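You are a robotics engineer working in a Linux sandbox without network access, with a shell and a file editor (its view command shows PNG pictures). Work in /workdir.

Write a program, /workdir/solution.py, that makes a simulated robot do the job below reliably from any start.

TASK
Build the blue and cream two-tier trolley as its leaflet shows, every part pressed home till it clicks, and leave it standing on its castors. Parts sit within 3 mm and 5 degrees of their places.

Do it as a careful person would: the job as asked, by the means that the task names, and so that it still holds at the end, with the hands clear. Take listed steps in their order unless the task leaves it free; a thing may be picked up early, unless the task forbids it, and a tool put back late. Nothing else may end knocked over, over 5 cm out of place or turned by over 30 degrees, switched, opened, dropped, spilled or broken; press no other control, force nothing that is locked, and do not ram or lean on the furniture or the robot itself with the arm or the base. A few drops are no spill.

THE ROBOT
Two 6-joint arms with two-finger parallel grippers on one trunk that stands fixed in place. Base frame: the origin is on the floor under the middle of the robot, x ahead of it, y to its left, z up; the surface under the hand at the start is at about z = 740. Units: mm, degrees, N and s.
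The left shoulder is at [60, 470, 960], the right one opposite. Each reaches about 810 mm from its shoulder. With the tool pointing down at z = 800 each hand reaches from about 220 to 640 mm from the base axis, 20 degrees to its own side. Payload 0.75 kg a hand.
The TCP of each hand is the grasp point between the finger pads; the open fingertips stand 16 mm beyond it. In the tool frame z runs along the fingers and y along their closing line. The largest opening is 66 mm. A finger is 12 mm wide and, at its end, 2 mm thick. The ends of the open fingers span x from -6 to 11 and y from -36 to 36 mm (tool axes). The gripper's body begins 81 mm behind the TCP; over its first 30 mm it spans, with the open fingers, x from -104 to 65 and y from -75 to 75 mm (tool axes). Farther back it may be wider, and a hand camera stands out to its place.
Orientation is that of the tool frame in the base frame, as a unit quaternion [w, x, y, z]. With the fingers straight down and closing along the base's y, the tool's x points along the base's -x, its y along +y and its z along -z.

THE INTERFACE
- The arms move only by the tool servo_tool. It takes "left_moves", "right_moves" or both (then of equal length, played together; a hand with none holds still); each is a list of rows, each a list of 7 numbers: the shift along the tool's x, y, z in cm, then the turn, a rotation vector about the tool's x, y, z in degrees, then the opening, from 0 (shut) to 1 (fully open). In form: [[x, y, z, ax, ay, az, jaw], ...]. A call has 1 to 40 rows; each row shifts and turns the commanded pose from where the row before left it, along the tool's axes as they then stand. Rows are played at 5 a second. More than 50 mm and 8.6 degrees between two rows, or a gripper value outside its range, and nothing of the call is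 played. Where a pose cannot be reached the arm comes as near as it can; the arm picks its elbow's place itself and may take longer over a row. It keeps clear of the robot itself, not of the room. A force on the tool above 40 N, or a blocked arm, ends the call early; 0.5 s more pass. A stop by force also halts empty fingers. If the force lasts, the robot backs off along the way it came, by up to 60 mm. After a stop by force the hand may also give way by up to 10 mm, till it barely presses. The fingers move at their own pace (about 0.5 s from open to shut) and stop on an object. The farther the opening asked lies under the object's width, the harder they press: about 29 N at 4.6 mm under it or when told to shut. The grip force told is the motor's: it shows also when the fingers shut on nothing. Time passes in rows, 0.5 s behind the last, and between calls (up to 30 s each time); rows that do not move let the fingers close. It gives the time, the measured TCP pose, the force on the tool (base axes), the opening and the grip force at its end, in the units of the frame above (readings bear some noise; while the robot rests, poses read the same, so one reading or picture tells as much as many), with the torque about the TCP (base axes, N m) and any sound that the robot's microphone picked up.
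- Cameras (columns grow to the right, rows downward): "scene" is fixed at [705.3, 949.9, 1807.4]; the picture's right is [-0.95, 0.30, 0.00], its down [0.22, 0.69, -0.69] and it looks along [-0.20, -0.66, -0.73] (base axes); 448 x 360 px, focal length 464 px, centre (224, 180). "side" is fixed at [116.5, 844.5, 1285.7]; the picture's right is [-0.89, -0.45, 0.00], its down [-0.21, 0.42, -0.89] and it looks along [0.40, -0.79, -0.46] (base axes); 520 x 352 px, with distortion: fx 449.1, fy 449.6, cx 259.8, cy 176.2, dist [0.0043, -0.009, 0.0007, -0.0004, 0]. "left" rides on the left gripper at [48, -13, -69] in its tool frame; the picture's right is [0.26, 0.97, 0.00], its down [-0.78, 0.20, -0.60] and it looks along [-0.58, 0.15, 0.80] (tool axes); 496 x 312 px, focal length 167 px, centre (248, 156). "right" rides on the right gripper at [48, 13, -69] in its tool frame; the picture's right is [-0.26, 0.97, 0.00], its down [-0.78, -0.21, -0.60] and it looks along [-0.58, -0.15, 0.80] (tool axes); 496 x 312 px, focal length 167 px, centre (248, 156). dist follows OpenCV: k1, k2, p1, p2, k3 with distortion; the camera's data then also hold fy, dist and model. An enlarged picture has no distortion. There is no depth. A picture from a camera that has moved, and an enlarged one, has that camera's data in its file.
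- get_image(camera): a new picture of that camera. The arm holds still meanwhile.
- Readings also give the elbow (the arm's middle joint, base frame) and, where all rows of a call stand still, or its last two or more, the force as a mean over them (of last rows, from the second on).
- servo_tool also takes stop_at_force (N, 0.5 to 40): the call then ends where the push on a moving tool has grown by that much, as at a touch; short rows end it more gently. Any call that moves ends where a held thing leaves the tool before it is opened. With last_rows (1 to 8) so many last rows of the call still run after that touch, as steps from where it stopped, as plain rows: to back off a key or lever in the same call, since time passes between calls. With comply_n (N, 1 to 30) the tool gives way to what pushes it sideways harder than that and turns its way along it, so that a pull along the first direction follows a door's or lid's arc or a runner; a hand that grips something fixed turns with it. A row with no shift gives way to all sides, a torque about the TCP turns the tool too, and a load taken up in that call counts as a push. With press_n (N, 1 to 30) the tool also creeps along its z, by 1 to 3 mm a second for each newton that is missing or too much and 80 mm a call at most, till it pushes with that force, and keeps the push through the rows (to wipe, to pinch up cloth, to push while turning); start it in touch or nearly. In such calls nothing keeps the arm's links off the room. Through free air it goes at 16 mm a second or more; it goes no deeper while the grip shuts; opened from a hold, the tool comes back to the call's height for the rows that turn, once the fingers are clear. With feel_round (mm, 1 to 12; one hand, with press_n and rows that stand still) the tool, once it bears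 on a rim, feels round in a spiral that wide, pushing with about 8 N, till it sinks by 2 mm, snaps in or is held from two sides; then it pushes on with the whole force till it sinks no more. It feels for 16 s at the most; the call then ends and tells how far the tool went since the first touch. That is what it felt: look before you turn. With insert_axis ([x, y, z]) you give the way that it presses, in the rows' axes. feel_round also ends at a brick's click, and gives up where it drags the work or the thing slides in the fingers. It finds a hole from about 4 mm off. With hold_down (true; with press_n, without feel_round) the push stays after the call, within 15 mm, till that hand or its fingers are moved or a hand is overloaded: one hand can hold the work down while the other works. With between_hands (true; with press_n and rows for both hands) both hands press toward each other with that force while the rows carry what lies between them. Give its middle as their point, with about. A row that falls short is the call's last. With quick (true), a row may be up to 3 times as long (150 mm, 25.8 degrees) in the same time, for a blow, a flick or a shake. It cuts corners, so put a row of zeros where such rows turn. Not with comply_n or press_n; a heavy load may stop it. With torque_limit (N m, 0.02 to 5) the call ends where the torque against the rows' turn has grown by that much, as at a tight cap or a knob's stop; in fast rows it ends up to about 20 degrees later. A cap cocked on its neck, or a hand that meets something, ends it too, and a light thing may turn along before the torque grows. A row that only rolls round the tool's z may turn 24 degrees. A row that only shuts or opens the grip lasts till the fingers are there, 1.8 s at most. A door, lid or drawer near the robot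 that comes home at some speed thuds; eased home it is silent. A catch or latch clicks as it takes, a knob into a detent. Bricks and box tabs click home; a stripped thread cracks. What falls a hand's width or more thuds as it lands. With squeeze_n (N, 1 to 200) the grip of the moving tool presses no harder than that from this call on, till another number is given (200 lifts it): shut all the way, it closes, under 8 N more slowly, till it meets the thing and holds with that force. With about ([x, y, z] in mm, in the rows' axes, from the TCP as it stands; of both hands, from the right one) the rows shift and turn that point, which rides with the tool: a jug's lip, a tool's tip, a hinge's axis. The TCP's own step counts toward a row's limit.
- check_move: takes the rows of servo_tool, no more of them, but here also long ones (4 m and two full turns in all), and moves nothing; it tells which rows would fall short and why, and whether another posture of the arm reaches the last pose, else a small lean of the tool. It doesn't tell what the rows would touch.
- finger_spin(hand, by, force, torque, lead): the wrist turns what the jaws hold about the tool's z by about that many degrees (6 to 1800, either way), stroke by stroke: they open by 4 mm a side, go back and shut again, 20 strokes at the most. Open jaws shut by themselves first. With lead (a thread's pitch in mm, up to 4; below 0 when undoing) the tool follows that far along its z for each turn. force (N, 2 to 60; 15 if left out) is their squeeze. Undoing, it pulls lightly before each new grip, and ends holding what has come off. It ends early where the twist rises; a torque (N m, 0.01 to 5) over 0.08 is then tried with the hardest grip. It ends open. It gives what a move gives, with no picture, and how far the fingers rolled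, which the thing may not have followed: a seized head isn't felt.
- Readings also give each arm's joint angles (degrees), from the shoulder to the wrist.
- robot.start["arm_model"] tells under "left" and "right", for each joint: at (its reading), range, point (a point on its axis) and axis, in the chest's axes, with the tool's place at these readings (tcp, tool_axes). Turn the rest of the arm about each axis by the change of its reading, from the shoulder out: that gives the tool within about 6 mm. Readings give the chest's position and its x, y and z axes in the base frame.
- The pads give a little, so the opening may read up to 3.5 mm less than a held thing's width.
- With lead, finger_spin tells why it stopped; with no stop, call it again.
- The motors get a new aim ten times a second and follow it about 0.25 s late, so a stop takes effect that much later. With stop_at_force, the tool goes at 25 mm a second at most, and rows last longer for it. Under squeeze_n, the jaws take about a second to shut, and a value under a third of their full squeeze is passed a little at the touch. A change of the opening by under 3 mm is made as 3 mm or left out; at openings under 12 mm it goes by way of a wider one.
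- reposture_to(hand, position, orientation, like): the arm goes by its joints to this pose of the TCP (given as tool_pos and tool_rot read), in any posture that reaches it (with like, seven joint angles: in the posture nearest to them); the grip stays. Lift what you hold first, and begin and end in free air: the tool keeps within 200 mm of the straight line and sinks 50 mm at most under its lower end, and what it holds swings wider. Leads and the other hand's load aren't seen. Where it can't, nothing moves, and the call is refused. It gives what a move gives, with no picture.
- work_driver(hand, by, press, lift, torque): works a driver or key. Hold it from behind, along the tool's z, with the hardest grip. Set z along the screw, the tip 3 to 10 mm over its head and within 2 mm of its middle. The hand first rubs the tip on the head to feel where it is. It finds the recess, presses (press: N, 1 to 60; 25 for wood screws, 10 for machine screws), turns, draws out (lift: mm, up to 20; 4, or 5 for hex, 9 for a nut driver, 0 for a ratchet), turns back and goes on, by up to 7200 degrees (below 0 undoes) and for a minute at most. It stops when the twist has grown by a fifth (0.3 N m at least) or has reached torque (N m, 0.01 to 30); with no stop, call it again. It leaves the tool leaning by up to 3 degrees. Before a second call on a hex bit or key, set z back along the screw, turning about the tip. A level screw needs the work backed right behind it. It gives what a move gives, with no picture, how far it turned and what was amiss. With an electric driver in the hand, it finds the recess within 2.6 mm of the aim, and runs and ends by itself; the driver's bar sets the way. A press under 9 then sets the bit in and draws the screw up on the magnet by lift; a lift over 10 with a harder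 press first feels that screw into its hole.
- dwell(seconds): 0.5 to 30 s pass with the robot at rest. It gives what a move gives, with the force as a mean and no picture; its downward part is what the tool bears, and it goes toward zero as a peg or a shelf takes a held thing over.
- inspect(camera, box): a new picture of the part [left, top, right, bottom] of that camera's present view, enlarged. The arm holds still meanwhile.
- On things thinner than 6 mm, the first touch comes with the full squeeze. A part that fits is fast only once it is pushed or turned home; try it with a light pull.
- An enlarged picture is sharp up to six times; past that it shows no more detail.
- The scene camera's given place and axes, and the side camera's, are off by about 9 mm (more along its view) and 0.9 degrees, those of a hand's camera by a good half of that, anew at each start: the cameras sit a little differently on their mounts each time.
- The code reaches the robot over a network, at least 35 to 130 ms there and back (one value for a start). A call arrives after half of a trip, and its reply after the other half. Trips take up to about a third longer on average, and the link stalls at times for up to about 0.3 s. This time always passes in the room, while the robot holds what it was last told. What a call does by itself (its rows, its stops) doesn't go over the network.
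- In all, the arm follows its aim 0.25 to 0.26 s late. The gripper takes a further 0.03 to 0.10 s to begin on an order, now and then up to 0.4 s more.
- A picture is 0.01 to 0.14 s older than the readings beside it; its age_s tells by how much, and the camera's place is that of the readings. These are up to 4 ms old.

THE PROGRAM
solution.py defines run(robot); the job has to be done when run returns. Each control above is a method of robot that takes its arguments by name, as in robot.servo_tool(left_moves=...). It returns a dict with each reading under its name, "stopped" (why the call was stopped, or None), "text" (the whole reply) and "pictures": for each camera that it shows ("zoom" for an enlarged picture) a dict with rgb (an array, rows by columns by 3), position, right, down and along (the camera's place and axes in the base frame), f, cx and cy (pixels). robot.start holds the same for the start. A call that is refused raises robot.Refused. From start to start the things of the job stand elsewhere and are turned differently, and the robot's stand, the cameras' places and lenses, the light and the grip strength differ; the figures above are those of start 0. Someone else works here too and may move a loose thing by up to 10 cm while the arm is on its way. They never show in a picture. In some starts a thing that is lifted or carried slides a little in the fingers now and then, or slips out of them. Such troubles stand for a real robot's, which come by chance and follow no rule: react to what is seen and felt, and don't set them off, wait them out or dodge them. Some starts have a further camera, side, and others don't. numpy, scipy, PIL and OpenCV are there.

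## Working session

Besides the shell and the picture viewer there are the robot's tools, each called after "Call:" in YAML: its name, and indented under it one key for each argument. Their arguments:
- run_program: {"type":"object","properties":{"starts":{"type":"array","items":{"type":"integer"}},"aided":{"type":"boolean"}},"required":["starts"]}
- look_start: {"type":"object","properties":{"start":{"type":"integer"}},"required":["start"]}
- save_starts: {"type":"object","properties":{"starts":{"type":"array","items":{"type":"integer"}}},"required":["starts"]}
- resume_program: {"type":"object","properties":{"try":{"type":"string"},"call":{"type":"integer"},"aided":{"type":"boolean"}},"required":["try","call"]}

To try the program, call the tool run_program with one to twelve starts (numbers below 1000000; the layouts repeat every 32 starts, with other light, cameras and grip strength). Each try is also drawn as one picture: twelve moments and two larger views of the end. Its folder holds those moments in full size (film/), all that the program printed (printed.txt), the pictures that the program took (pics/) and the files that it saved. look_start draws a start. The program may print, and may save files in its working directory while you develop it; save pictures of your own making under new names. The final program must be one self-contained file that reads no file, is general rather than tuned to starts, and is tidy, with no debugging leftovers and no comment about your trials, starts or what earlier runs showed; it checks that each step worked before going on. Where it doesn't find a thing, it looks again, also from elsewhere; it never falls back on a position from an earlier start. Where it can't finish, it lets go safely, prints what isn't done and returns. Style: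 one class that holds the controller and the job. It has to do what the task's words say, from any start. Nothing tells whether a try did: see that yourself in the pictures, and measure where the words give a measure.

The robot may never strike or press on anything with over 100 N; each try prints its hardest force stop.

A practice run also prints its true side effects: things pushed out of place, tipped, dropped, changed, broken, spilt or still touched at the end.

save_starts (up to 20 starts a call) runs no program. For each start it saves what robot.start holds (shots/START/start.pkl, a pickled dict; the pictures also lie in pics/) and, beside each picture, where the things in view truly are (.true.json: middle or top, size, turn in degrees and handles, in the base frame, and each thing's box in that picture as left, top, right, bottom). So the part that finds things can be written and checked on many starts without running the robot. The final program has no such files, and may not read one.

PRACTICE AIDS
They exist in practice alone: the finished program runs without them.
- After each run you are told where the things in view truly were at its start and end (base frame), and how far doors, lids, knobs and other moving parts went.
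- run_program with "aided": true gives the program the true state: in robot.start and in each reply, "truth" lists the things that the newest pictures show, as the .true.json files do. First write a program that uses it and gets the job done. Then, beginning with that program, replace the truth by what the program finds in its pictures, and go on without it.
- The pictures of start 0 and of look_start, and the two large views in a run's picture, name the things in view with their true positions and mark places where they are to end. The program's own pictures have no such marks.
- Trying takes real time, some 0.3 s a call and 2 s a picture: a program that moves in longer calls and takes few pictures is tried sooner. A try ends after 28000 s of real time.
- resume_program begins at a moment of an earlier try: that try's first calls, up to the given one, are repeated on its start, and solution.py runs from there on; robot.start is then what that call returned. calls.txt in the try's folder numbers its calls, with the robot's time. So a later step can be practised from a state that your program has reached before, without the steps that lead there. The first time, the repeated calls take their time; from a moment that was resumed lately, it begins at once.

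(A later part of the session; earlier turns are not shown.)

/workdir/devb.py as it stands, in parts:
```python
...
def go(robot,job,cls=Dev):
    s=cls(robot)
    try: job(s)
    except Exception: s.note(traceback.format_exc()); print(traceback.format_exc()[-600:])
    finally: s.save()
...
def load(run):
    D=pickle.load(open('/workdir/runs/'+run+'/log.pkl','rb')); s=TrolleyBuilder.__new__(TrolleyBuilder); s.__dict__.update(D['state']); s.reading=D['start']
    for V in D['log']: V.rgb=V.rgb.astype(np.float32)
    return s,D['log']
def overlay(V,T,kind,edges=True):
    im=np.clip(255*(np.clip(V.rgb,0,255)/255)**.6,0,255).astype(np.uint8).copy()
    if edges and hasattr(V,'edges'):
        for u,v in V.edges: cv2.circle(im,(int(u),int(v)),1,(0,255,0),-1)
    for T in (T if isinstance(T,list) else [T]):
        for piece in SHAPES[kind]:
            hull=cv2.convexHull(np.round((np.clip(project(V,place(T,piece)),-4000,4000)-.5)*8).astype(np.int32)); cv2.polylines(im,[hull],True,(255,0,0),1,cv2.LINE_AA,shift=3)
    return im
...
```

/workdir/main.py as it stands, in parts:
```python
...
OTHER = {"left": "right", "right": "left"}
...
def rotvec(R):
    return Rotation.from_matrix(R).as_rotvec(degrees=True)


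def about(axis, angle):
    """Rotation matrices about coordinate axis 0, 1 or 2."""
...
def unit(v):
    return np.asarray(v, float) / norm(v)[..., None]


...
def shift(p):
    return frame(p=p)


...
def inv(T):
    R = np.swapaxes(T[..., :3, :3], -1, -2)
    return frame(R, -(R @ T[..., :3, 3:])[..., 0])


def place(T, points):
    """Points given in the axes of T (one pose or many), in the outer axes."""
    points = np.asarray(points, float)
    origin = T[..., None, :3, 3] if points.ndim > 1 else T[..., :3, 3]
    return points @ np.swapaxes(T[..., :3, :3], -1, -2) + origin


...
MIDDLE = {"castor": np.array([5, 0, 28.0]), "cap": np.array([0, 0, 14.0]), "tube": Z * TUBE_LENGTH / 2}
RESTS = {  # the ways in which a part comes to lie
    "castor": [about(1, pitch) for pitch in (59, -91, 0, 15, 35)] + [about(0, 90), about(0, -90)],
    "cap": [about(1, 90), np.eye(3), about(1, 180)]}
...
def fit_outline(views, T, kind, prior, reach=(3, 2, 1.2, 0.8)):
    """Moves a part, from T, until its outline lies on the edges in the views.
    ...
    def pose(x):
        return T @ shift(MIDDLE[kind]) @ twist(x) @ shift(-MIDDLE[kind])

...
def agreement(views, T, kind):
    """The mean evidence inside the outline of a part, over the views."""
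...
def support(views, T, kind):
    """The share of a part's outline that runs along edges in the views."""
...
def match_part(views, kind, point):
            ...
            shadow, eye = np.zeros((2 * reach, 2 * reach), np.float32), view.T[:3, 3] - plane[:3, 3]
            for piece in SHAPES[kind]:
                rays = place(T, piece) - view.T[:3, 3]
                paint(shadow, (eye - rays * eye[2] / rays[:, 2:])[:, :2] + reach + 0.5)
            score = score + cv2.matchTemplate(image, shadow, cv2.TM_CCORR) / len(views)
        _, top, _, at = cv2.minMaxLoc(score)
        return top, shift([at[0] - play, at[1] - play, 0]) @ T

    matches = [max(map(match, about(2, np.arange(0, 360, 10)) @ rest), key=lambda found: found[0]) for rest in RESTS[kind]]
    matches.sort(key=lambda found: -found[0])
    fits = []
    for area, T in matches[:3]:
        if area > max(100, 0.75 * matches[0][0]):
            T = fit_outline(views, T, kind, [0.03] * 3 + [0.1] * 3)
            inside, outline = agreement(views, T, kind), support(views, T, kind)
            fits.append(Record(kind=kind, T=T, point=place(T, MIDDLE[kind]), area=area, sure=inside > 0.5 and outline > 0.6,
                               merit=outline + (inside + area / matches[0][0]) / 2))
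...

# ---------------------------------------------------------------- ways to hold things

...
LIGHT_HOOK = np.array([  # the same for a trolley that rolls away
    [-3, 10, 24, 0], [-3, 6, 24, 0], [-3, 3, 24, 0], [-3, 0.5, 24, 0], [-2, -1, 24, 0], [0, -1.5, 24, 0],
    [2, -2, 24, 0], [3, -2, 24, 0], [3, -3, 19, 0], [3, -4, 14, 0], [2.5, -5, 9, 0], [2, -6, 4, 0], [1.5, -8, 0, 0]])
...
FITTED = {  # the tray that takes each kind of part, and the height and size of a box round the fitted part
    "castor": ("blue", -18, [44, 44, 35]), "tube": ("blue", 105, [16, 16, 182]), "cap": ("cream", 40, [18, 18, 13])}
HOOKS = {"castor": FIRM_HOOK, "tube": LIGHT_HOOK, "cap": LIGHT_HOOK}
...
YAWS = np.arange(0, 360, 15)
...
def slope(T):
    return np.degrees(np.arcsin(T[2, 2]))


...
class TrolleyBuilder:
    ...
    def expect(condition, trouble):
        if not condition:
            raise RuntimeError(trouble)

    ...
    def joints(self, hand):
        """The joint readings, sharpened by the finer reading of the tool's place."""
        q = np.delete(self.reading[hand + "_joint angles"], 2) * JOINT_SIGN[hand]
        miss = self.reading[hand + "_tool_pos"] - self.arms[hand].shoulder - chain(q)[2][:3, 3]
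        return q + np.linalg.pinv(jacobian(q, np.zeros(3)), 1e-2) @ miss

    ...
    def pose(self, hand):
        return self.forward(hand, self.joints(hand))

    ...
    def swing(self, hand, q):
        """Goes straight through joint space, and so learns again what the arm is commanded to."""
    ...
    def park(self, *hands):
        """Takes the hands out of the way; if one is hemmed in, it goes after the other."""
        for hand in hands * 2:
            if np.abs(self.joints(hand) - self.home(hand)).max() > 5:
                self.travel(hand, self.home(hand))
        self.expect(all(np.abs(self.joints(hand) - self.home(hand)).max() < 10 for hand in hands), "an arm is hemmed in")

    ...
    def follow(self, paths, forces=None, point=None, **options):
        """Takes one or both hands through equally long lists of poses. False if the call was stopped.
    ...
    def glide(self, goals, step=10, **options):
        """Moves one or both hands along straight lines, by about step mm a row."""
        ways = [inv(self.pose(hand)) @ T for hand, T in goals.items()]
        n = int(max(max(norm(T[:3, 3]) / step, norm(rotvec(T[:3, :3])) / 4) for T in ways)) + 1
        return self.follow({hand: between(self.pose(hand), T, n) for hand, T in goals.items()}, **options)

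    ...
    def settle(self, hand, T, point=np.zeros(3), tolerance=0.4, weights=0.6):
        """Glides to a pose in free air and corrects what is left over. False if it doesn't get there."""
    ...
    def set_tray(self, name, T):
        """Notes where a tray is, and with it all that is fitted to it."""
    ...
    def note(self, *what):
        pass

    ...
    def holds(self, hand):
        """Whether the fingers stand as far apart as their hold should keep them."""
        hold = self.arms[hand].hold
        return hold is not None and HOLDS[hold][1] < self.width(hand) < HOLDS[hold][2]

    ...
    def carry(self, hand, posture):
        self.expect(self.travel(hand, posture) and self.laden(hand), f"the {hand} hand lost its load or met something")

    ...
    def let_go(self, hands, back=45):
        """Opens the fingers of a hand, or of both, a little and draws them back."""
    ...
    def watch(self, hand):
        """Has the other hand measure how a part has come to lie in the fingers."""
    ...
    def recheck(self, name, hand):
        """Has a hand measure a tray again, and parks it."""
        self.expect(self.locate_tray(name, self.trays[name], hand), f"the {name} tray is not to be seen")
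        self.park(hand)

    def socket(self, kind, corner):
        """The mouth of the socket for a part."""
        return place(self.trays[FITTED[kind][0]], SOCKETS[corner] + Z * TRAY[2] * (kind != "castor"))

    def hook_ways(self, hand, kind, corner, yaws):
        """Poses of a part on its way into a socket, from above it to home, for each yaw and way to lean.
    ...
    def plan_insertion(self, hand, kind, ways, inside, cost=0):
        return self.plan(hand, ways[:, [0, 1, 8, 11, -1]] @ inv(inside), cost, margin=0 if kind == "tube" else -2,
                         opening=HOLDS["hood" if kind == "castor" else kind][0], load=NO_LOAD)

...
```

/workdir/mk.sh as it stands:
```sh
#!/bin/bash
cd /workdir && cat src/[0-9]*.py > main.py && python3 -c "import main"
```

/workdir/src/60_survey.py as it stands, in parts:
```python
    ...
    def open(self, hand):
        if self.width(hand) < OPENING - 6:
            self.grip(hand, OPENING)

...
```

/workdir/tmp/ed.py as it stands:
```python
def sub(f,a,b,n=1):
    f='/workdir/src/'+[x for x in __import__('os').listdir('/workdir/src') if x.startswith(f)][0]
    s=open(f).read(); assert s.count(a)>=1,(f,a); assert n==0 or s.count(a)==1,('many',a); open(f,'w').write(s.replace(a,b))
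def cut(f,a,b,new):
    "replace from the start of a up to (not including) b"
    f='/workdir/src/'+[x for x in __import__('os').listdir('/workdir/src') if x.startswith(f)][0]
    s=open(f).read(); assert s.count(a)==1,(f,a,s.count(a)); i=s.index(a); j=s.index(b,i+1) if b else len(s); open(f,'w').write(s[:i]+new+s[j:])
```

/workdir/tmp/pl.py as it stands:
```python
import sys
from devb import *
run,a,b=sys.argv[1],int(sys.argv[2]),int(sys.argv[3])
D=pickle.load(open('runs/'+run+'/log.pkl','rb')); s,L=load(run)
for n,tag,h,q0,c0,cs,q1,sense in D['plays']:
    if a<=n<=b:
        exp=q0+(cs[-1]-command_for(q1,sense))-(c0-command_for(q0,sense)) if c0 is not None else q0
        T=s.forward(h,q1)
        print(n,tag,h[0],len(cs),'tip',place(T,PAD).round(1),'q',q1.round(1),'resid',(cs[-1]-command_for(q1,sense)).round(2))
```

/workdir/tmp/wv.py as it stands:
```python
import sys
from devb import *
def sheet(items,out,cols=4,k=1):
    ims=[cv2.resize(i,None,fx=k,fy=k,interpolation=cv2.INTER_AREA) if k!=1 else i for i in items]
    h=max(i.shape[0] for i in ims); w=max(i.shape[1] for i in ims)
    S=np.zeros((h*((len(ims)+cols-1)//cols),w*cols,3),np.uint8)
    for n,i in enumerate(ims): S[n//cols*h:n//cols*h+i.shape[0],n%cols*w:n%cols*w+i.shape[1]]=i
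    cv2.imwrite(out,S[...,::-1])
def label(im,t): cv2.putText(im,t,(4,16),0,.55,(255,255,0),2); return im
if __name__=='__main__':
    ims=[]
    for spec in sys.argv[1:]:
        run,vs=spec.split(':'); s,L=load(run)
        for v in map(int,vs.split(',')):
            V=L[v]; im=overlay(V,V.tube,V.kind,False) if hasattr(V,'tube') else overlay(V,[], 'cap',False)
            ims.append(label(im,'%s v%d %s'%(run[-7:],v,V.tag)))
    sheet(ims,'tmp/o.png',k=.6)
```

View /workdir/tmp/o.png

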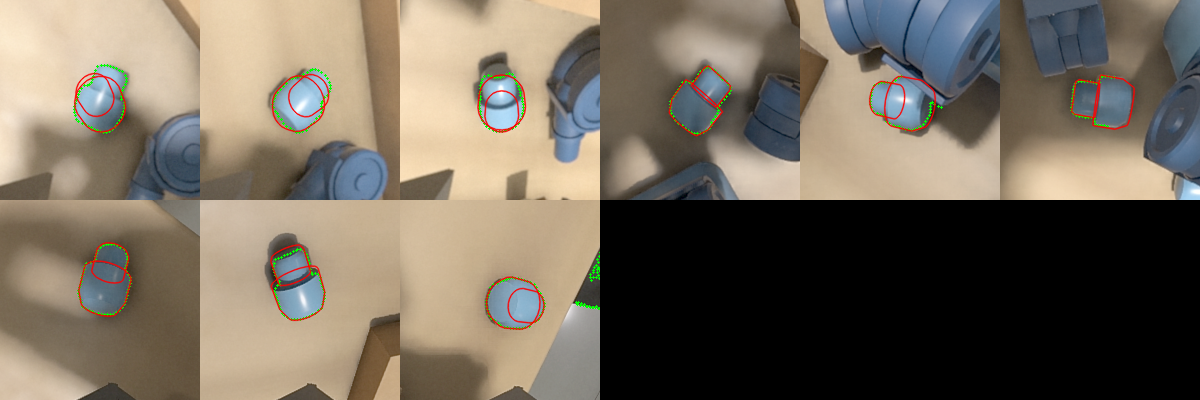

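```bash
cd /workdir && ./py - <<'E'
from ed import *
cut('30','    matches = [max(map(match','# ---------------------------------------------------------------- ways to hold','''    matches = [(*max(map(match, about(2, np.arange(0, 360, 10)) @ rest), key=lambda found: found[0]), 0.1 * (i > 0))
               for i, rest in enumerate(RESTS[kind])]
    matches.sort(key=lambda found: -found[0])
    fits = []
    for area, resting, rarity in matches[:3]:
        if area > max(100, 0.75 * matches[0][0]):
            T = fit_outline(views, resting, kind, [0.03] * 3 + [0.1] * 3)
            inside, outline = agreement(views, T, kind), support(views, T, kind)
            merit = outline + (inside + area / matches[0][0]) / 2 - rarity - abs(slope(T) - slope(resting)) / 200
            fits.append(Record(kind=kind, T=T, point=place(T, MIDDLE[kind]), area=area, merit=merit,
                               sure=inside > 0.5 and outline > 0.6))
    return max(fits, key=lambda found: found.merit, default=None)


''')
sub('30','RESTS = {  # the ways in which a part comes to lie','RESTS = {  # the ways in which a part comes to lie, the usual one first')
sub('30','np.arcsin(T[2, 2])','np.arcsin(np.clip(T[2, 2], -1, 1))')
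E
./mk.sh
cat > tmp/hookexp.py <<'E'
from devb import *
import main
def H(rows): return np.array([r+[0]*(4-len(r)) for r in rows],float)
STR={'A':LIGHT_HOOK.copy(),
 'B':H([[-3,10,24],[-3,6,24],[-3,3,24],[-3,.5,24],[-2,-1.5,24],[0,-2.5,24],[2,-3,24],[3,-3,24],[3.5,-3.5,19],[4,-4,14],[4.5,-5,9],[5,-6,4],[5,-8,0]]),
 'C':H([[-2,10,22],[-2,6,22],[-2,3,22],[-2,0,22],[-2,-2,22],[-1.5,-4,22],[-1,-5,22],[0,-5,22],[0,-5.5,17],[0,-6,12],[0,-7,8],[0,-8,4],[0,-9,0]]),
 'D':H([[-2,10,15],[-2,6,15],[-2,3,15],[-2,0,15],[-2,-2,15],[-1.5,-4,15],[-1,-5,15],[0,-5,15],[0,-5.5,12],[0,-6,9],[0,-7,6],[0,-8,3],[0,-9,0]]),
 'E':H([[-3,10,22,0],[-3,6,22,0],[-3,3,22,0],[-3,.5,22,1],[-2,-1,22,2],[0,-1.5,22,2.5],[2,-2,22,2.5],[3,-2,22,2.5],[3,-3,17,2.5],[3,-4,12,2.5],[3,-5,8,2.5],[3,-6,4,2.5],[3,-8,0,2.5]])}
class Exp(Dev):
    trials=8
    def insert(s,hand,kind,corner,yaws=YAWS):
        if kind=='castor': return super().insert(hand,kind,corner,yaws)
        arm,tray=s.arms[hand],FITTED[kind][0]; rng=np.random.default_rng(int(s.reading['t']*10)); names=list(STR)*3; 
        if not hasattr(s,'order'): s.order=[]
        for trial in range(s.trials if kind=='tube' else 4):
            if not s.order: s.order=list(rng.permutation(list(STR)))
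            name=s.order.pop(); HOOKS[kind]=STR[name]
            try:
                s.park(hand); s.recheck(tray,OTHER[hand]); T0=s.trays[tray]
                mouth,ways=s.socket(kind,corner),s.hook_ways(hand,kind,corner,yaws)
                way=s.plan_insertion(hand,kind,ways,arm.inside,12*rng.random(len(ways)))
                s.expect(way,'no way'); s.carry(hand,way.q[0]); path=ways[way.index]
                s.settle(hand,shift(Z*10)@path[1]@inv(arm.inside),tolerance=3); s.watch(hand)
                poses,tip,snaps=path@inv(arm.inside),arm.inside[:3,3],s.snaps
                s.expect(s.settle(hand,poses[1],tip,0.7) and s.holds(hand),'slipped')
                ahead=unit((path[1,:3,2])*[1,1,0]); F=np.array([ahead,np.cross(Z,ahead),Z])
                e0=F@(place(s.pose(hand),tip)-path[1,:3,3])
                s.follow({hand:poses[2:-1]},np.outer(HOOKS[kind][1:,3],-Z),tip)
                gone=place(s.pose(hand),tip)-mouth
                s.note('TRIAL',kind,corner,name,int(way.index>=24),way.index%24,F@gone,e0,rotvec((s.pose(hand)@arm.inside)[:3,:3]@path[-1,:3,:3].T)@F.T,way.q[-1].round())
                if s.snaps>snaps:
                    s.fitted[kind].add(corner); s.set_tray(tray,s.trays[tray]); return s.let_go(hand)
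                if gone[2]<-4.5: s.glide({hand:shift(Z*14)@s.pose(hand)},2)
                s.swing(hand,s.joints(hand))
                s.glide({hand:shift(Z*(mouth[2]+35-place(s.pose(hand),tip)[2]))@s.pose(hand)},5)
            finally: HOOKS[kind]=LIGHT_HOOK
        return super().insert(hand,kind,corner,yaws)
E
cat > solution.py <<'E'
import sys; sys.path[:0]=['/workdir','/workdir/tmp']
from hookexp import *
def run(robot): go(robot,Exp.build,Exp)
E
```

```text
(no output)
```

Call:
run_program:
  starts: [32,33,38,41]
  aided: true

```text
start 32: the program ran to its end; ended at 3566 s after 2441 calls; force stops 0; side effects: none; picture: runs/055_start32/film.png
truly, at the start (base frame, mm): blue trolley tray middle [500.0, 10.0, 757.0], turned -90.0 degrees; blue castor middle [653.0, 357.0, 749.0], turned -80.0 degrees; blue castor middle [556.0, 455.0, 749.0], turned -161.0 degrees; blue castor middle [470.0, 187.0, 749.0], turned -168.0 degrees; blue castor middle [366.0, 139.0, 749.0], turned -135.0 degrees; cream tube middle [520.0, 388.0, 762.0], turned -90.0 degrees; cream tube middle [520.0, 343.0, 762.0], turned -90.0 degrees; cream tube middle [520.0, 298.0, 762.0], turned -90.0 degrees; cream tube middle [520.0, 253.0, 762.0], turned -90.0 degrees; cream trolley tray middle [480.0, -361.0, 757.0], turned -6.0 degrees; blue end cap middle [575.0, 190.0, 749.0], turned 80.0 degrees; blue end cap middle [374.0, 17.0, 749.0], turned -43.0 degrees; blue end cap middle [395.0, -175.0, 749.0], turned 48.0 degrees; blue end cap middle [269.0, -2.0, 749.0], turned 119.0 degrees; fourth blue castor wheel middle [386.0, 159.0, 756.0], turned to -2.8 degrees (shut 0.0, open 360.0); fourth blue castor swivel middle [382.0, 154.0, 755.0], turned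 to 0.3 degrees (shut 0.0, open 360.0)
truly, at the end (base frame, mm): blue trolley tray middle [468.0, -16.0, 792.0], turned -89.0 degrees; blue castor middle [385.0, 123.0, 781.0], turned -59.0 degrees; blue castor middle [392.0, -157.0, 781.0], turned 63.0 degrees; blue castor middle [551.0, -154.0, 781.0], turned -178.0 degrees; blue castor middle [544.0, 126.0, 781.0], turned -171.0 degrees; cream tube middle [385.0, 123.0, 883.0], turned -18.0 degrees; cream tube middle [544.0, 126.0, 883.0], turned -150.0 degrees; cream tube middle [392.0, -157.0, 883.0], turned -151.0 degrees; cream tube middle [551.0, -154.0, 883.0], turned -136.0 degrees; cream trolley tray middle [468.0, -16.0, 974.0], turned -89.0 degrees; blue end cap middle [545.0, 126.0, 993.0], turned 86.0 degrees; blue end cap middle [386.0, 123.0, 993.0], turned 109.0 degrees; blue end cap middle [551.0, -154.0, 993.0], turned -110.0 degrees; blue end cap middle [392.0, -157.0, 993.0], turned -71.0 degrees; castor block middle [345.0, 320.0, 751.0], turned -90.0 degrees; tube rest middle [518.0, 323.0, 751.0], turned -91.0 degrees
truly, parts that move: fourth blue castor wheel turns from 0 (shut) to 360 (open) degrees: -2.8 at the start, -222.7 to -2.4 on the way, -174.5 at the end; fourth blue castor swivel turns from 0 (shut) to 360 (open) degrees: 0.3 at the start, -13.6 to 84 on the way, 81 at the end; third blue castor swivel turns from 0 (shut) to 360 (open) degrees: 0.3 at the start, -27.8 to 81.6 on the way, 57 at the end; third blue castor wheel turns from 0 (shut) to 360 (open) degrees: -1.9 at the start, -93.8 to 42.3 on the way, 42.3 at the end; second blue castor swivel turns from 0 (shut) to 360 (open) degrees: 0.3 at the start, -141.2 to 13.2 on the way, 3.7 at the end; second blue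 castor wheel turns from 0 (shut) to 360 (open) degrees: -1.9 at the start, -243.9 to -1.8 on the way, -159.9 at the end; first blue castor wheel turns from 0 (shut) to 360 (open) degrees: -3.5 at the start, -331.5 to 3.2 on the way, -214.8 at the end; first blue castor swivel turns from 0 (shut) to 360 (open) degrees: 0 at the start, -1.7 to 201.5 on the way, 168.7 at the end
Trouble: no way.
The trolley is built.

start 33: the program ran to its end; ended at 1741 s after 1211 calls; force stops 0; side effects: trolley tube1 is still touched; picture: runs/055_start33/film.png
truly, at the start (base frame, mm): blue trolley tray middle [500.0, 60.0, 757.0], turned -90.0 degrees; blue castor middle [392.0, 41.0, 748.0], turned 101.0 degrees; blue castor middle [374.0, 124.0, 749.0], turned 84.0 degrees; blue castor middle [413.0, 280.0, 749.0], turned -38.0 degrees; blue castor middle [421.0, 445.0, 749.0], turned 81.0 degrees; cream tube middle [612.0, 452.0, 762.0], turned -92.0 degrees; cream tube middle [610.0, 407.0, 762.0], turned -92.0 degrees; cream tube middle [608.0, 362.0, 762.0], turned -92.0 degrees; cream tube middle [607.0, 317.0, 762.0], turned -92.0 degrees; cream trolley tray middle [454.0, -360.0, 757.0], turned -89.0 degrees; blue end cap middle [286.0, 284.0, 749.0], turned -118.0 degrees; blue end cap middle [383.0, 221.0, 749.0], turned 78.0 degrees; blue end cap middle [374.0, -39.0, 749.0], turned -48.0 degrees; blue end cap middle [592.0, 247.0, 749.0], turned 62.0 degrees; first blue castor wheel middle [377.0, 17.0, 756.0], turned to 2.9 degrees (shut 0.0, open 360.0); first blue castor swivel middle [380.0, 22.0, 754.0], turned to 1.4 degrees (shut 0.0, open 360.0)
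truly, at the end (base frame, mm): blue trolley tray middle [474.0, 25.0, 792.0], turned -100.0 degrees; blue castor middle [577.0, 149.0, 781.0], turned 170.0 degrees; blue castor middle [420.0, 176.0, 781.0], turned -175.0 degrees; blue castor middle [529.0, -127.0, 781.0], turned 170.0 degrees; cream tube middle [612.0, 454.0, 762.0], turned -92.0 degrees; cream tube middle [394.0, -136.0, 1107.0], turned -174.0 degrees; cream tube middle [608.0, 364.0, 762.0], turned -92.0 degrees; cream tube middle [529.0, -127.0, 883.0], turned -162.0 degrees; cream trolley tray middle [454.0, -360.0, 757.0], turned -89.0 degrees; blue end cap middle [286.0, 284.0, 749.0], turned -118.0 degrees; blue end cap middle [292.0, -299.0, 749.0], turned 9.0 degrees; blue end cap middle [287.0, -157.0, 749.0], turned -32.0 degrees; blue end cap middle [449.0, 391.0, 749.0], turned 28.0 degrees; castor block middle [345.0, 370.0, 751.0], turned -90.0 degrees; third blue castor swivel middle [369.0, -94.0, 760.0], turned to 105.2 degrees (shut 0.0, open 360.0); third blue castor wheel middle [368.0, -92.0, 753.0], turned to 422.3 degrees (shut 0.0, open 360.0)
truly, parts that move: first blue castor wheel turns from 0 (shut) to 360 (open) degrees: 2.9 at the start, -11.4 to 139 on the way, 68.8 at the end; first blue castor swivel turns from 0 (shut) to 360 (open) degrees: 1.4 at the start, -17.4 to 3.5 on the way, -17.4 at the end; second blue castor wheel turns from 0 (shut) to 360 (open) degrees: 1.1 at the start, -77.8 to 54.1 on the way, -50.3 at the end; second blue castor swivel turns from 0 (shut) to 360 (open) degrees: 1.4 at the start, 1.1 to 14 on the way, 2.9 at the end; third blue castor wheel turns from 0 (shut) to 360 (open) degrees: -1.4 at the start, -253.6 to 422.3 on the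 way, 422.3 at the end; third blue castor swivel turns from 0 (shut) to 360 (open) degrees: 0 at the start, 0 to 118.5 on the way, 105.2 at the end; fourth blue castor wheel turns from 0 (shut) to 360 (open) degrees: -2.8 at the start, -72.3 to -2.3 on the way, -61.6 at the end; fourth blue castor swivel turns from 0 (shut) to 360 (open) degrees: 0.3 at the start, -34.9 to 3 on the way, -33.8 at the end
Trouble: the right hand lost its load or met something.
Trouble: slipped.
Trouble: there is no free place on the table.
Trouble: there is no free place on the table.
Trouble: there is no free place on the table.
Trouble: there is no free place on the table.
Trouble: there is no free place on the table.
Trouble: there is no free place on the table.
Trouble: there is no free place on the table.
Trouble: there is no free place on the table.
Trouble: there is no free place on the table.
Trouble: there is no free place on the table.
Trouble: there is no free place on the table.
Trouble: there is no free place on the table.
Trouble: there is no free place on the table.
Not done: tube 2, tube 3, tube 4, the cream tray, pressing it home, cap 1, cap 2, cap 3, cap 4, the last check.

start 38: the program ran to its end; ended at 4076 s after 2600 calls; force stops 0; side effects: none; picture: runs/055_start38/film.png
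truly, at the start (base frame, mm): blue trolley tray middle [500.0, -90.0, 757.0], turned -90.0 degrees; blue castor middle [433.0, 271.0, 749.0], turned 172.0 degrees; blue castor middle [286.0, 65.0, 749.0], turned -44.0 degrees; blue castor middle [357.0, 45.0, 752.0], turned 169.0 degrees; cream tube middle [574.0, 320.0, 762.0], turned -86.0 degrees; cream tube middle [577.0, 275.0, 762.0], turned -86.0 degrees; cream tube middle [581.0, 230.0, 762.0], turned -86.0 degrees; cream tube middle [584.0, 185.0, 762.0], turned -86.0 degrees; cream trolley tray middle [488.0, -425.0, 757.0], turned -170.0 degrees; blue end cap middle [378.0, -78.0, 749.0], turned -105.0 degrees; blue end cap middle [379.0, -192.0, 749.0], turned -20.0 degrees; blue end cap middle [424.0, 149.0, 749.0], turned -13.0 degrees; blue end cap middle [415.0, -276.0, 749.0], turned 36.0 degrees; cap strip middle [320.0, -130.0, 747.0], turned -90.0 degrees; second blue castor wheel middle [265.0, 84.0, 756.0], turned to -1.9 degrees (shut 0.0, open 360.0); second blue castor swivel middle [270.0, 80.0, 755.0], turned to 0.3 degrees (shut 0.0, open 360.0)
truly, at the end (base frame, mm): blue trolley tray middle [446.0, -47.0, 792.0], turned -84.0 degrees; blue castor middle [353.0, 84.0, 781.0], turned -76.0 degrees; blue castor middle [539.0, -178.0, 781.0], turned -174.0 degrees; blue castor middle [511.0, 100.0, 781.0], turned -71.0 degrees; cream tube middle [353.0, 84.0, 883.0], turned 1.0 degrees; cream tube middle [511.0, 100.0, 883.0], turned -5.0 degrees; cream tube middle [381.0, -194.0, 883.0], turned 100.0 degrees; cream tube middle [539.0, -178.0, 883.0], turned -168.0 degrees; cream trolley tray middle [446.0, -47.0, 974.0], turned -84.0 degrees; blue end cap middle [381.0, -194.0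, 993.0], turned -9.0 degrees; blue end cap middle [353.0, 84.0, 993.0], turned 99.0 degrees; blue end cap middle [511.0, 100.0, 993.0], turned 76.0 degrees; blue end cap middle [539.0, -178.0, 993.0], turned -141.0 degrees; castor block middle [345.0, 220.0, 751.0], turned -90.0 degrees; third blue castor swivel middle [376.0, -198.0, 760.0], turned to 133.4 degrees (shut 0.0, open 360.0); third blue castor wheel middle [374.0, -199.0, 753.0], turned to 522.6 degrees (shut 0.0, open 360.0)
truly, parts that move: second blue castor wheel turns from 0 (shut) to 360 (open) degrees: -1.9 at the start, -16.4 to 161.4 on the way, 87.5 at the end; second blue castor swivel turns from 0 (shut) to 360 (open) degrees: 0.3 at the start, -20.7 to 45.7 on the way, 29 at the end; fourth blue castor wheel turns from 0 (shut) to 360 (open) degrees: 3.2 at the start, -277.2 to 3.2 on the way, -253.1 at the end; fourth blue castor swivel turns from 0 (shut) to 360 (open) degrees: 0.5 at the start, 0.5 to 208.2 on the way, 199 at the end; third blue castor wheel turns from 0 (shut) to 360 (open) degrees: -0.3 at the start, -15 to 624.3 on the way, 522.6 at the end; first blue castor swivel turns from 0 (shut) to 360 (open) degrees: 0 at the start, -53.6 to 186.4 on the way, 160.6 at the end; first blue castor wheel turns from 0 (shut) to 360 (open) degrees: -3.5 at the start, -179.2 to 10.5 on the way, -161.3 at the end; third blue castor swivel turns from 0 (shut) to 360 (open) degrees: -0.7 at the start, -6.3 to 173.7 on the way, 133.4 at the end
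Trouble: a castor's socket can't be reached.
Trouble: no way.
The trolley is built.

start 41: the program ran to its end; ended at 3194 s after 2170 calls; force stops 0; side effects: none; picture: runs/055_start41/film.png
truly, at the start (base frame, mm): blue trolley tray middle [500.0, -90.0, 757.0], turned -90.0 degrees; blue castor middle [423.0, 152.0, 752.0], turned -27.0 degrees; blue castor middle [635.0, 343.0, 749.0], turned 137.0 degrees; blue castor middle [368.0, 21.0, 749.0], turned -15.0 degrees; blue castor middle [421.0, 334.0, 749.0], turned -162.0 degrees; cream tube middle [619.0, 269.0, 762.0], turned -89.0 degrees; cream tube middle [620.0, 224.0, 762.0], turned -89.0 degrees; cream tube middle [620.0, 179.0, 762.0], turned -89.0 degrees; cream tube middle [621.0, 134.0, 762.0], turned -89.0 degrees; cream trolley tray middle [476.0, -508.0, 757.0], turned 101.0 degrees; blue end cap middle [367.0, -73.0, 749.0], turned -96.0 degrees; blue end cap middle [429.0, 93.0, 749.0], turned 103.0 degrees; blue end cap middle [564.0, -275.0, 749.0], turned -3.0 degrees; blue end cap middle [398.0, -264.0, 749.0], turned 1.0 degrees; third blue castor wheel middle [341.0, 28.0, 756.0], turned to -1.9 degrees (shut 0.0, open 360.0); third blue castor swivel middle [347.0, 27.0, 755.0], turned to 0.3 degrees (shut 0.0, open 360.0)
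truly, at the end (base frame, mm): blue trolley tray middle [474.0, -75.0, 792.0], turned -85.0 degrees; blue castor middle [384.0, 59.0, 781.0], turned 4.0 degrees; blue castor middle [542.0, 71.0, 781.0], turned -165.0 degrees; blue castor middle [565.0, -208.0, 781.0], turned 171.0 degrees; cream tube middle [542.0, 71.0, 883.0], turned 27.0 degrees; cream tube middle [406.0, -221.0, 883.0], turned -109.0 degrees; cream tube middle [367.0, 113.0, 768.0], turned -110.0 degrees; cream tube middle [565.0, -208.0, 883.0], turned -114.0 degrees; cream trolley tray middle [554.0, -569.0, 757.0], turned 100.0 degrees; blue end cap middle [288.0, 37.0, 749.0], turned -67.0 degrees; blue end cap middle [452.0, 231.0, 749.0], turned -9.0 degrees; blue end cap middle [302.0, -322.0, 749.0], turned 169.0 degrees; blue end cap middle [284.0, -396.0, 749.0], turned 30.0 degrees; second blue castor swivel middle [400.0, -222.0, 760.0], turned to 146.7 degrees (shut 0.0, open 360.0); castor block middle [345.0, 220.0, 751.0], turned -90.0 degrees; second blue castor wheel middle [398.0, -222.0, 753.0], turned to 421.9 degrees (shut 0.0, open 360.0)
truly, parts that move: third blue castor wheel turns from 0 (shut) to 360 (open) degrees: -1.9 at the start, -93.7 to 13.8 on the way, 7.2 at the end; third blue castor swivel turns from 0 (shut) to 360 (open) degrees: 0.3 at the start, -0.3 to 56.8 on the way, 41.3 at the end; fourth blue castor swivel turns from 0 (shut) to 360 (open) degrees: 0.3 at the start, -14.2 to 90.4 on the way, 75.6 at the end; fourth blue castor wheel turns from 0 (shut) to 360 (open) degrees: -2.8 at the start, -70.1 to -2.3 on the way, -14.8 at the end; first blue castor swivel turns from 0 (shut) to 360 (open) degrees: 2 at the start, 2 to 221.1 on the way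, 216.1 at the end; first blue castor wheel turns from 0 (shut) to 360 (open) degrees: 15 at the start, -129.7 to 15 on the way, -60.9 at the end; second blue castor swivel turns from 0 (shut) to 360 (open) degrees: 0.1 at the start, -0.6 to 148.5 on the way, 146.7 at the end; second blue castor wheel turns from 0 (shut) to 360 (open) degrees: -2.4 at the start, -2.4 to 474.5 on the way, 421.9 at the end
Trouble: a part could not be handed over.
Trouble: the left hand lost its load or met something.
Trouble: no further tube is to be found.
Trouble: the fingers missed the tube.
Trouble: the fingers missed the tube.
Trouble: the fingers missed the tube.
Trouble: the fingers missed the tube.
Trouble: the fingers missed the tube.
Not done: tube 4, the cream tray, pressing it home, cap 1, cap 2, cap 3, cap 4, the last check.
```

```bash
cd /workdir; cat > tmp/ht.py <<'E'
import re,glob,sys,numpy as np,collections
np.set_printoptions(precision=1,suppress=True,linewidth=200)
R=collections.defaultdict(list)
for run in sys.argv[1:]:
  for f in sorted(glob.glob('/workdir/runs/%s_start*/notes.txt'%run)):
    for l in open(f):
        m=re.search(r'TRIAL (\w+) (\d) (\w) (\d) (\d+) \[(.*?)\] \[(.*?)\] \[(.*?)\] \[(.*?)\]',l)
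        if m: R[m[1],m[3]].append((f.split('start')[1][:2],int(m[2]),int(m[4]),*[np.array(m[i].split(),float) for i in (6,7,8,9)]))
for k in sorted(R):
    z=np.array([r[3][2] for r in R[k]]); print(k,len(z),'in',(z<-4.5).sum(),' '.join('%.0f'%v for v in np.sort(z)))
    for d in (0,1):
        z=np.array([r[3][2] for r in R[k] if r[2]==d]); print('     dir',d,len(z),(z<-4.5).sum(),end='')
    print()
E
python3 tmp/ht.py 055
```

```text
('cap', 'A') 8 in 7 -9 -9 -8 -8 -7 -6 -6 -4
     dir 0 6 5     dir 1 2 2
('cap', 'B') 7 in 5 -8 -8 -7 -7 -6 -4 -3
     dir 0 4 2     dir 1 3 3
('cap', 'C') 6 in 5 -9 -8 -7 -5 -5 -4
     dir 0 3 2     dir 1 3 3
('cap', 'D') 7 in 7 -9 -9 -8 -8 -8 -7 -6
     dir 0 3 3     dir 1 4 4
('cap', 'E') 7 in 7 -9 -9 -9 -9 -8 -8 -8
     dir 0 4 4     dir 1 3 3
('tube', 'A') 19 in 18 -11 -10 -10 -9 -9 -9 -9 -8 -8 -8 -8 -8 -7 -7 -7 -7 -7 -7 -0
     dir 0 11 11     dir 1 8 7
('tube', 'B') 21 in 20 -11 -10 -10 -9 -9 -9 -8 -8 -8 -7 -7 -7 -7 -7 -7 -7 -7 -6 -6 -6 -0
     dir 0 11 11     dir 1 10 9
('tube', 'C') 22 in 20 -10 -10 -10 -9 -9 -9 -9 -9 -9 -8 -8 -8 -8 -7 -7 -7 -7 -7 -6 -6 -1 0
     dir 0 12 12     dir 1 10 8
('tube', 'D') 22 in 16 -10 -9 -9 -9 -9 -9 -8 -8 -8 -8 -8 -8 -8 -8 -7 -7 -4 0 0 1 1 2
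     dir 0 14 12     dir 1 8 4
('tube', 'E') 21 in 16 -15 -14 -14 -13 -13 -13 -13 -13 -13 -12 -11 -11 -11 -11 -10 -7 -2 -1 -1 -1 14
     dir 0 11 9     dir 1 10 7
```

```bash
cd /workdir && python3 - <<'E'
import re,glob
for f in sorted(glob.glob('/workdir/runs/055_start*/notes.txt')):
    last=None; s=''
    for l in open(f):
        m=re.search(r'TRIAL (\w+) (\d) (\w) (\d) (\d+) \[(.*?)\] \[(.*?)\] \[(.*?)\] \[(.*?)\]',l)
        if m:
            if (m[1],m[2])!=last: s+='\n %s%s: '%(m[1],m[2]); last=(m[1],m[2])
            g=[float(x) for x in m[6].split()]; s+='%s%s:%.0f%s '%(m[3],m[4],g[2],'(%.0f,%.0f)'%(g[0],g[1]) if g[2]>-4.5 else '')
        m=re.search(r'hooked \[(.*?)\]',l)
        if m and last: s+='| %.0f '%float(m[1].split()[2])
        if 'TROUBLE' in l and last: s+='T '
    print(f[-17:-10],s)
E
```

```text
start32 
 tube3: A0:-8 C1:-6 B1:-7 D1:-8 E1:-13 E0:-11 D1:-8 A0:-9 | -8 
 tube2: C0:-10 B0:-7 B1:-0(10,-1) E0:-11 D0:-8 A1:-7 C0:-8 D0:1(-5,-2) | -8 
 tube1: A0:-8 E0:-14 B0:-9 C0:-9 C0:-6 D0:-9 B0:-7 E0:-13 | -6 
 tube0: A0:-7 A1:-7 C0:-10 E1:-7 B0:-10 D0:-8 C0:-9 D0:-9 | -7 
 cap3: B1:-7 A0:-9 E1:-9 B1:-6 | -8 
 cap1: C1:-5 D1:-8 E0:-8 A0:-7 | -7 
 cap2: A0:-9 E0:-9 C0:-9 B0:-7 | -1 
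 cap0: D0:-6 D1:-7 C0:-4(0,-0) T A1:-6 E1:-8 D1:-8 B1:-8 | -8 
start33 
 tube3: A0:-8 C1:-7 E1:-15 D0:-8 B1:-8 A0:-9 B1:-11 E0:-13 | -1 | -9 
 tube2: C0:-8 T T T T T T T T T T T T T T 
start38 
 tube3: D1:-9 B0:-8 C1:-8 A0:-9 E0:14(-8,-7) T D0:-9 C0:-9 E0:-14 B0:-6 D0:-8 C0:-8 B0:-7 A0:-7 | -8 
 tube2: E1:-12 A1:-8 E1:-10 C1:-1(5,-1) D1:0(3,-0) B1:-7 D1:-10 C1:0(4,-4) | -5 
 tube1: A0:-7 E1:-1(5,1) B0:-7 B0:-9 A0:-7 E0:-13 C0:-9 D1:2(4,0) | -8 
 tube0: E0:-13 A0:-11 B0:-7 C0:-10 D0:-8 E1:-2(5,0) D0:-8 B1:-9 | -7 
 cap3: A1:-8 C0:-5 A0:-4(-0,1) B0:-3(4,2) | -7 
 cap1: D1:-8 E1:-8 C1:-7 D0:-9 | -9 
 cap2: E0:-9 B0:-4(3,-1) C1:-8 A0:-6 | -5 
 cap0: E0:-9 B0:-8 A0:-8 D0:-9 | -8 
start41 
 tube3: A1:-8 C1:-7 D0:0(-4,0) E1:-11 B1:-10 A1:-10 E0:-1(-0,2) D0:-9 | -6 T 
 tube2: B1:-6 C1:-7 A1:-9 B1:-6 C1:-7 E1:-1(8,2) D0:-7 B0:-7 | -6 
 tube1: C1:-7 E0:-13 D1:-4(1,-0) A1:-10 E1:-11 B1:-8 C1:-9 A1:-0(3,-2) | -9 
 tube0: D1:1(6,-1) C0:-9 D0:-7 T T T T T T T 
```

```bash
cd /workdir && grep -n -B14 -A3 -m2 TROUBLE runs/055_start33/notes.txt | cut -c1-190 | tail -30
```

```text
130-[563 t778 v101] meet [330.   0. 910.] [-0.5  -0.5   0.71] 28.41 [-49.55  37.6   64.4  -30.72  76.51 -84.76]
131-[570 t792 v101] taker 25.36 [ 77.01  26.62  95.14 -58.55  60.11  -4.91] [ 0.04 -0.45  0.25]
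132-[571 t793 v101] handed 31.4 [ 0.5  -0.84  0.63] [ 0.03  0.12 -0.09]
133-[577 t802 v102] tray blue 105 [493.67  63.72 773.76] [ 0.  0. -1.] 91.39
134-[578 t804 v102] insert castor 2 23 27.76 [ 28.52  59.64  48.11  29.3   54.81 126.12]
135-[579 t804 v102] STOPPED reposture_to stopped (right hand): the held thing left the tool; the commanded pose is now the measured one
136-[579 t804 v102] TEXT ['heard: thud', 'stopped (right hand): the held thing left the tool; the commanded pose is now the measured one']
137:[579 t807 v102] TROUBLE the right hand lost its load or met something
138-[587 t818 v103] tray blue 138 [493.99  63.88 773.79] [-0.  0. -1.] 91.41
139-[616 t849 v111] thing [606.15 -92.67 750.  ] 756 56.38
140-[616 t849 v111] tube 0.71 [608. 412. 762.] -2
--
251-[1095 t1596 v169] REFUSED reposture_to it found no way there; nothing moved [ 32.56  30.06   0.   131.91 -33.51 -84.93  -7.27]
252-[1096 t1598 v169] REFUSED reposture_to it found no way there; nothing moved [ 32.56  30.06   0.   131.91 -33.51 -84.93  -7.27]
253-[1105 t1612 v169] taker 14.14 [ 40.66  33.56 115.58 -26.67 -71.57  -2.74] [ 2.13  1.14 -0.98]
254-[1106 t1613 v169] handed 10.7 [ 1.9   0.75 -0.7 ] [-0.1   0.56  0.2 ]
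255-[1113 t1626 v170] tray blue 115 [468.03   7.56 777.57] [-0. -0.  1.] 88.46
256-[1114 t1628 v170] REFUSED reposture_to it found no way there; nothing moved [ 35.39  19.52   0.   141.29 -20.75 -63.38   6.23]
257-[1115 t1630 v170] REFUSED reposture_to it found no way there; nothing moved [ 35.39  19.52   0.   141.29 -20.75 -63.38   6.23]
258-[1126 t1646 v172] watch tube 2 0.58 [-1.6  0.7  0.2] [-0.  0.  0.]
259-[1133 t1659 v172] TRIAL tube 2 C 0 8 [ 0.47  1.71 -8.02] [-0.5   0.7   0.05] [0.12 0.08 0.26] [ 37.  20. 131. -31. -33.  22.]
260-[1136 t1664 v172] REFUSED reposture_to it found no way there; nothing moved [ 14.78 -25.73   0.   103.92   0.1   84.92  -0.26]
261-[1136 t1664 v172] REFUSED reposture_to it found no way there; nothing moved [ 25.39  -8.08   0.   116.84 -20.76  29.08  16.14]
262-[1142 t1672 v173] tray blue 125 [465.83   5.79 777.64] [-0. -0.  1.] 89.6
263-[1144 t1674 v173] TEXT ['heard: thud']
264-[1157 t1695 v175] watch tube 2 0.47 [  5.3   -0.3  -11.49] [-0.   1.5  0. ]
265:[1158 t1697 v175] TROUBLE slipped
266-[1160 t1700 v175] TROUBLE there is no free place on the table
267-[1162 t1704 v175] TROUBLE there is no free place on the table
268-[1164 t1708 v175] TROUBLE there is no free place on the table
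```

```bash
cd /workdir && sed -n '1141,1159p' runs/055_start33/calls.txt | tr '\n' ';'; ./py tmp/wv.py 055_start33:170,171,173,174; ./py - <<'E'
from devb import *
s,L=load('055_start33')
for v in (170,171,172,173,174):
    print(v,L[v].n,[round(w,1) for _,w in L[v].fingers],[t['centre'] for t in L[v].truth if 'tube' in t['name'] or 'blue trolley' in t['name']])
E
./py tmp/pl.py 055_start33 1140 1158 | cut -c1-170
```

```text
1141 1672.2 s dwell;1142 1672.2 s get_image;1143 1674.3 s reposture_to;1144 1677.8 s reposture_to;1145 1679.7 s servo_tool;1146 1681.1 s servo_tool;1147 1682.3 s servo_tool;1148 1683.4 s servo_tool;1149 1684.6 s servo_tool;1150 1685.8 s servo_tool;1151 1687.8 s reposture_to;1152 1688.9 s dwell;1153 1689.0 s inspect;1154 1691.0 s reposture_to;1155 1692.1 s dwell;1156 1692.1 s inspect;1157 1694.6 s reposture_to;1158 1696.8 s servo_tool;1159 1698.0 s servo_tool;170 1121 [25.9, 10.7] [[467.0, 5.0, 792.0], [612.0, 454.0, 762.0], [359.0, -155.0, 913.0], [608.0, 364.0, 762.0], [542.0, -138.0, 883.0]]
171 1125 [25.9, 10.7] [[467.0, 5.0, 792.0], [612.0, 454.0, 762.0], [359.0, -155.0, 913.0], [608.0, 364.0, 762.0], [542.0, -138.0, 883.0]]
172 1142 [25.9, 10.7] [[465.0, 3.0, 792.0], [612.0, 454.0, 762.0], [342.0, -393.0, 1135.0], [608.0, 364.0, 762.0], [542.0, -139.0, 883.0]]
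173 1153 [25.9, 7.4] [[470.0, 17.0, 792.0], [612.0, 454.0, 762.0], [380.0, -140.0, 828.0], [608.0, 364.0, 762.0], [531.0, -132.0, 883.0]]
174 1156 [25.9, 7.0] [[471.0, 18.0, 792.0], [612.0, 454.0, 762.0], [380.0, -139.0, 827.0], [608.0, 364.0, 762.0], [531.0, -132.0, 883.0]]
1145 glide/settle r 8 tip [ 387.3 -131.8  898.8] q [ 44.9  18.2 140.4   4.7 -54.9   3.1] resid [-0.03  0.73  0.48 -0.39  1.16 -0.18]
1146 <genexpr>/creep r 2 tip [ 386.4 -131.   898.5] q [ 45.1  18.3 140.4   4.8 -55.    2.6] resid [-0.21  1.55  1.05 -0.17  2.17  0.21]
1147 <genexpr>/creep r 2 tip [ 387.4 -132.1  897.9] q [ 45.   18.3 140.4   5.1 -54.9   2.9] resid [-0.14  2.3   1.62  0.21  2.38  0.06]
1148 <genexpr>/creep r 2 tip [ 387.5 -134.9  897.3] q [ 45.   18.3 140.8   5.8 -55.4   2.9] resid [-0.17  2.28  1.66 -0.27  2.88  0.01]
1149 <genexpr>/creep r 2 tip [ 385.3 -134.2  897. ] q [ 45.   18.2 141.    5.  -55.4   2.9] resid [-0.12  2.41  1.46  0.11  2.83 -0.09]
1150 <genexpr>/creep r 2 tip [ 385.2 -134.8  896.7] q [ 45.   18.3 141.1   5.2 -55.6   2.9] resid [-0.16  2.47  1.36  0.15  2.69 -0.11]
1158 glide/settle r 8 tip [ 395.3 -124.5  897.7] q [ 44.7  21.1 138.4   4.4 -58.2   2.9] resid [-0.17  3.12  1.43  0.03  2.88  0.29]
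```

View /workdir/tmp/o.png

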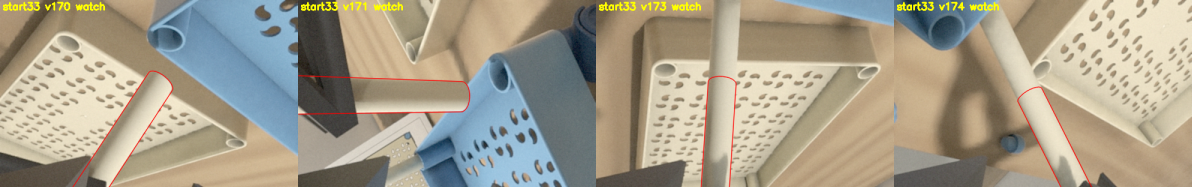

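```bash
cd /workdir && grep -n -B7 -A1 -m1 TROUBLE runs/055_start41/notes.txt | cut -c1-170; echo ...; grep -n -A200 "lost its load" runs/055_start41/notes.txt | grep -E "TROUBLE|tube|took|heard" | cut -c1-140 | head -24; grep -B4 "lost its load" runs/055_start41/notes.txt | cut -c1-170; for r in runs/05[345]_start*; do echo $r $(grep -c "left the tool" $r/notes.txt 2>/dev/null) $(grep -c "thud" $r/notes.txt 2>/dev/null); done
```

```text
193-[896 t1365 v139] REFUSED reposture_to it found no way there; nothing moved [  48.08   29.06    0.    107.74  -22.19  -71.36 -117.99]
194-[909 t1385 v139] taker 8.78 [53.11 25.44 78.16 10.29 50.87 29.91] [-7.93  1.02  2.5 ]
195-[917 t1396 v141] watch tube 2 0.6 [-0.3  -0.3   0.49] [-0.   0.9 -0. ]
196-[927 t1412 v141] taker 8.77 [52.94 26.42 76.62 10.12 51.98 28.75] [-8.8   0.96  2.39]
197-[935 t1423 v143] watch tube 2 0.61 [ 0.  -0.  -0.2] [-0.  0. -0.]
198-[946 t1440 v143] taker 8.77 [52.91 26.49 76.73 10.24 51.71 28.58] [-8.56  2.31  2.05]
199-[954 t1451 v145] watch tube 2 0.6 [ 0.2 -0.1 -0.3] [ 0.  0. -0.]
200:[954 t1451 v145] TROUBLE a part could not be handed over
201-[956 t1455 v145] lay [479.  320.  746.2] 40.0 45.28 [-30.42  37.05 105.3   51.54  38.47  71.65]
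...
319:[1598 t2530 v233] TROUBLE the left hand lost its load or met something
322-[1748 t2704 v275] tube 0.53 [366.  110.  746.2] -18
323-[1757 t2716 v278] tube fit 0.09 0.24 [366.79 113.89 746.31] [0.79 3.89 0.11] -0.03
324-[1785 t2746 v286] tube 0.48 [626.  408.  746.2] 0
325-[1794 t2758 v289] tube fit -0.06 0.14 [625.39 416.19 746.17] [-0.61  8.19 -0.03] 0.03
326-[1822 t2788 v297] TROUBLE no further tube is to be found
328-[1856 t2828 v306] tube 0.49 [370. 118. 762.] -18
330-[1869 t2846 v310] tube fit 0.5 0.26 [367.58 115.27 762.04] [-2.42 -2.73  0.04] -0.02
331-[1869 t2846 v310] grasps [367.58 115.27 762.04] left [('left', 'tube', 43)]
332-[1873 t2851 v311] last look tube 0.88 0.91 43.06 [-53.49  35.31 101.29  26.55  30.05 126.3 ]
333-[1876 t2857 v311] took tube [8.4]
334-[1876 t2857 v311] TROUBLE the fingers missed the tube
337-[1942 t2934 v329] tube 0.45 [374. 114. 762.] -18
338-[1951 t2945 v332] tube fit 0.55 0.29 [373.88 112.33 762.03] [-0.12 -1.67  0.03] -0.01
339-[1951 t2945 v332] grasps [373.88 112.33 762.03] left [('left', 'tube', 49)]
340-[1955 t2949 v333] last look tube 0.61 0.34 49.41 [-55.23  35.09 105.52  53.84  23.66 -80.76]
341-[1962 t2960 v333] took tube [8.8]
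342-[1962 t2960 v333] TROUBLE the fingers missed the tube
344-[1998 t3004 v342] tube 0.51 [376. 112. 762.] -18
346-[2011 t3021 v346] tube fit 0.55 0.26 [374.4  111.52 762.02] [-1.6  -0.48  0.02] 0.01
347-[2011 t3021 v346] grasps [374.4  111.52 762.02] left [('left', 'tube', 50)]
348-[2015 t3025 v347] last look tube 0.68 0.63 50.18 [-53.33  35.38 100.5   25.65  30.43 -51.84]
349-[2020 t3033 v347] took tube [8.8]
350-[2020 t3033 v347] TROUBLE the fingers missed the tube
[1589 t2514 v232] REFUSED reposture_to it found no way there; nothing moved [ 39.28  -2.91   0.   110.97  26.81  23.87 -17.34]
[1595 t2522 v233] tray blue 122 [477.51 -75.56 777.51] [ 0. -0.  1.] 94.73
[1596 t2525 v233] REFUSED reposture_to it found no way there; nothing moved [ 47.01  31.09   0.   131.08 -16.09 -72.11  -1.07]
[1598 t2527 v233] TEXT ['heard: thud']
[1598 t2530 v233] TROUBLE the left hand lost its load or met something
runs/053_start11 0 0
runs/053_start19 0 0
runs/053_start2 2 1
runs/053_start3 0 0
runs/053_start4 0 0
runs/053_start8 0 0
runs/054_start32
runs/054_start33
runs/055_start32 0 0
runs/055_start33 2 2
runs/055_start38 0 0
runs/055_start41 0 1
```

```bash
cd /workdir && ./py - <<'E'
from wv import *
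s,L=load('055_start41')
idx=[i for i,V in enumerate(L) if V.tag in('find_tube','take')][-5:]
print(idx,len(L))
ims=[label(overlay(L[i],[],'cap',False),'v%d %s'%(i,L[i].tag)) for i in idx[-4:]]
sheet(ims,'tmp/o.png',cols=4,k=.62)
print([t for t in L[idx[-1]].truth if 'tube' in t['name']])
E
```

```text
[360, 371, 372, 373, 374] 375
[{'name': 'cream tube', 'centre': [542.0, 71.0, 883.0], 'size': [12.0, 12.0, 180.0], 'yaw': 27.0, 'tilt': 0, 'foot_top_z': [793.0, 973.0]}, {'name': 'cream tube', 'centre': [406.0, -221.0, 883.0], 'size': [12.0, 12.0, 180.0], 'yaw': -109.0, 'tilt': 180, 'foot_top_z': [793.0, 973.0]}, {'name': 'cream tube', 'centre': [367.0, 114.0, 768.0], 'size': [12.0, 12.0, 180.0], 'yaw': -109.0, 'tilt': 90, 'foot_top_z': [759.0, 776.0]}, {'name': 'cream tube', 'centre': [565.0, -208.0, 883.0], 'size': [12.0, 12.0, 180.0], 'yaw': -114.0, 'tilt': 180, 'foot_top_z': [793.0, 973.0]}]
```

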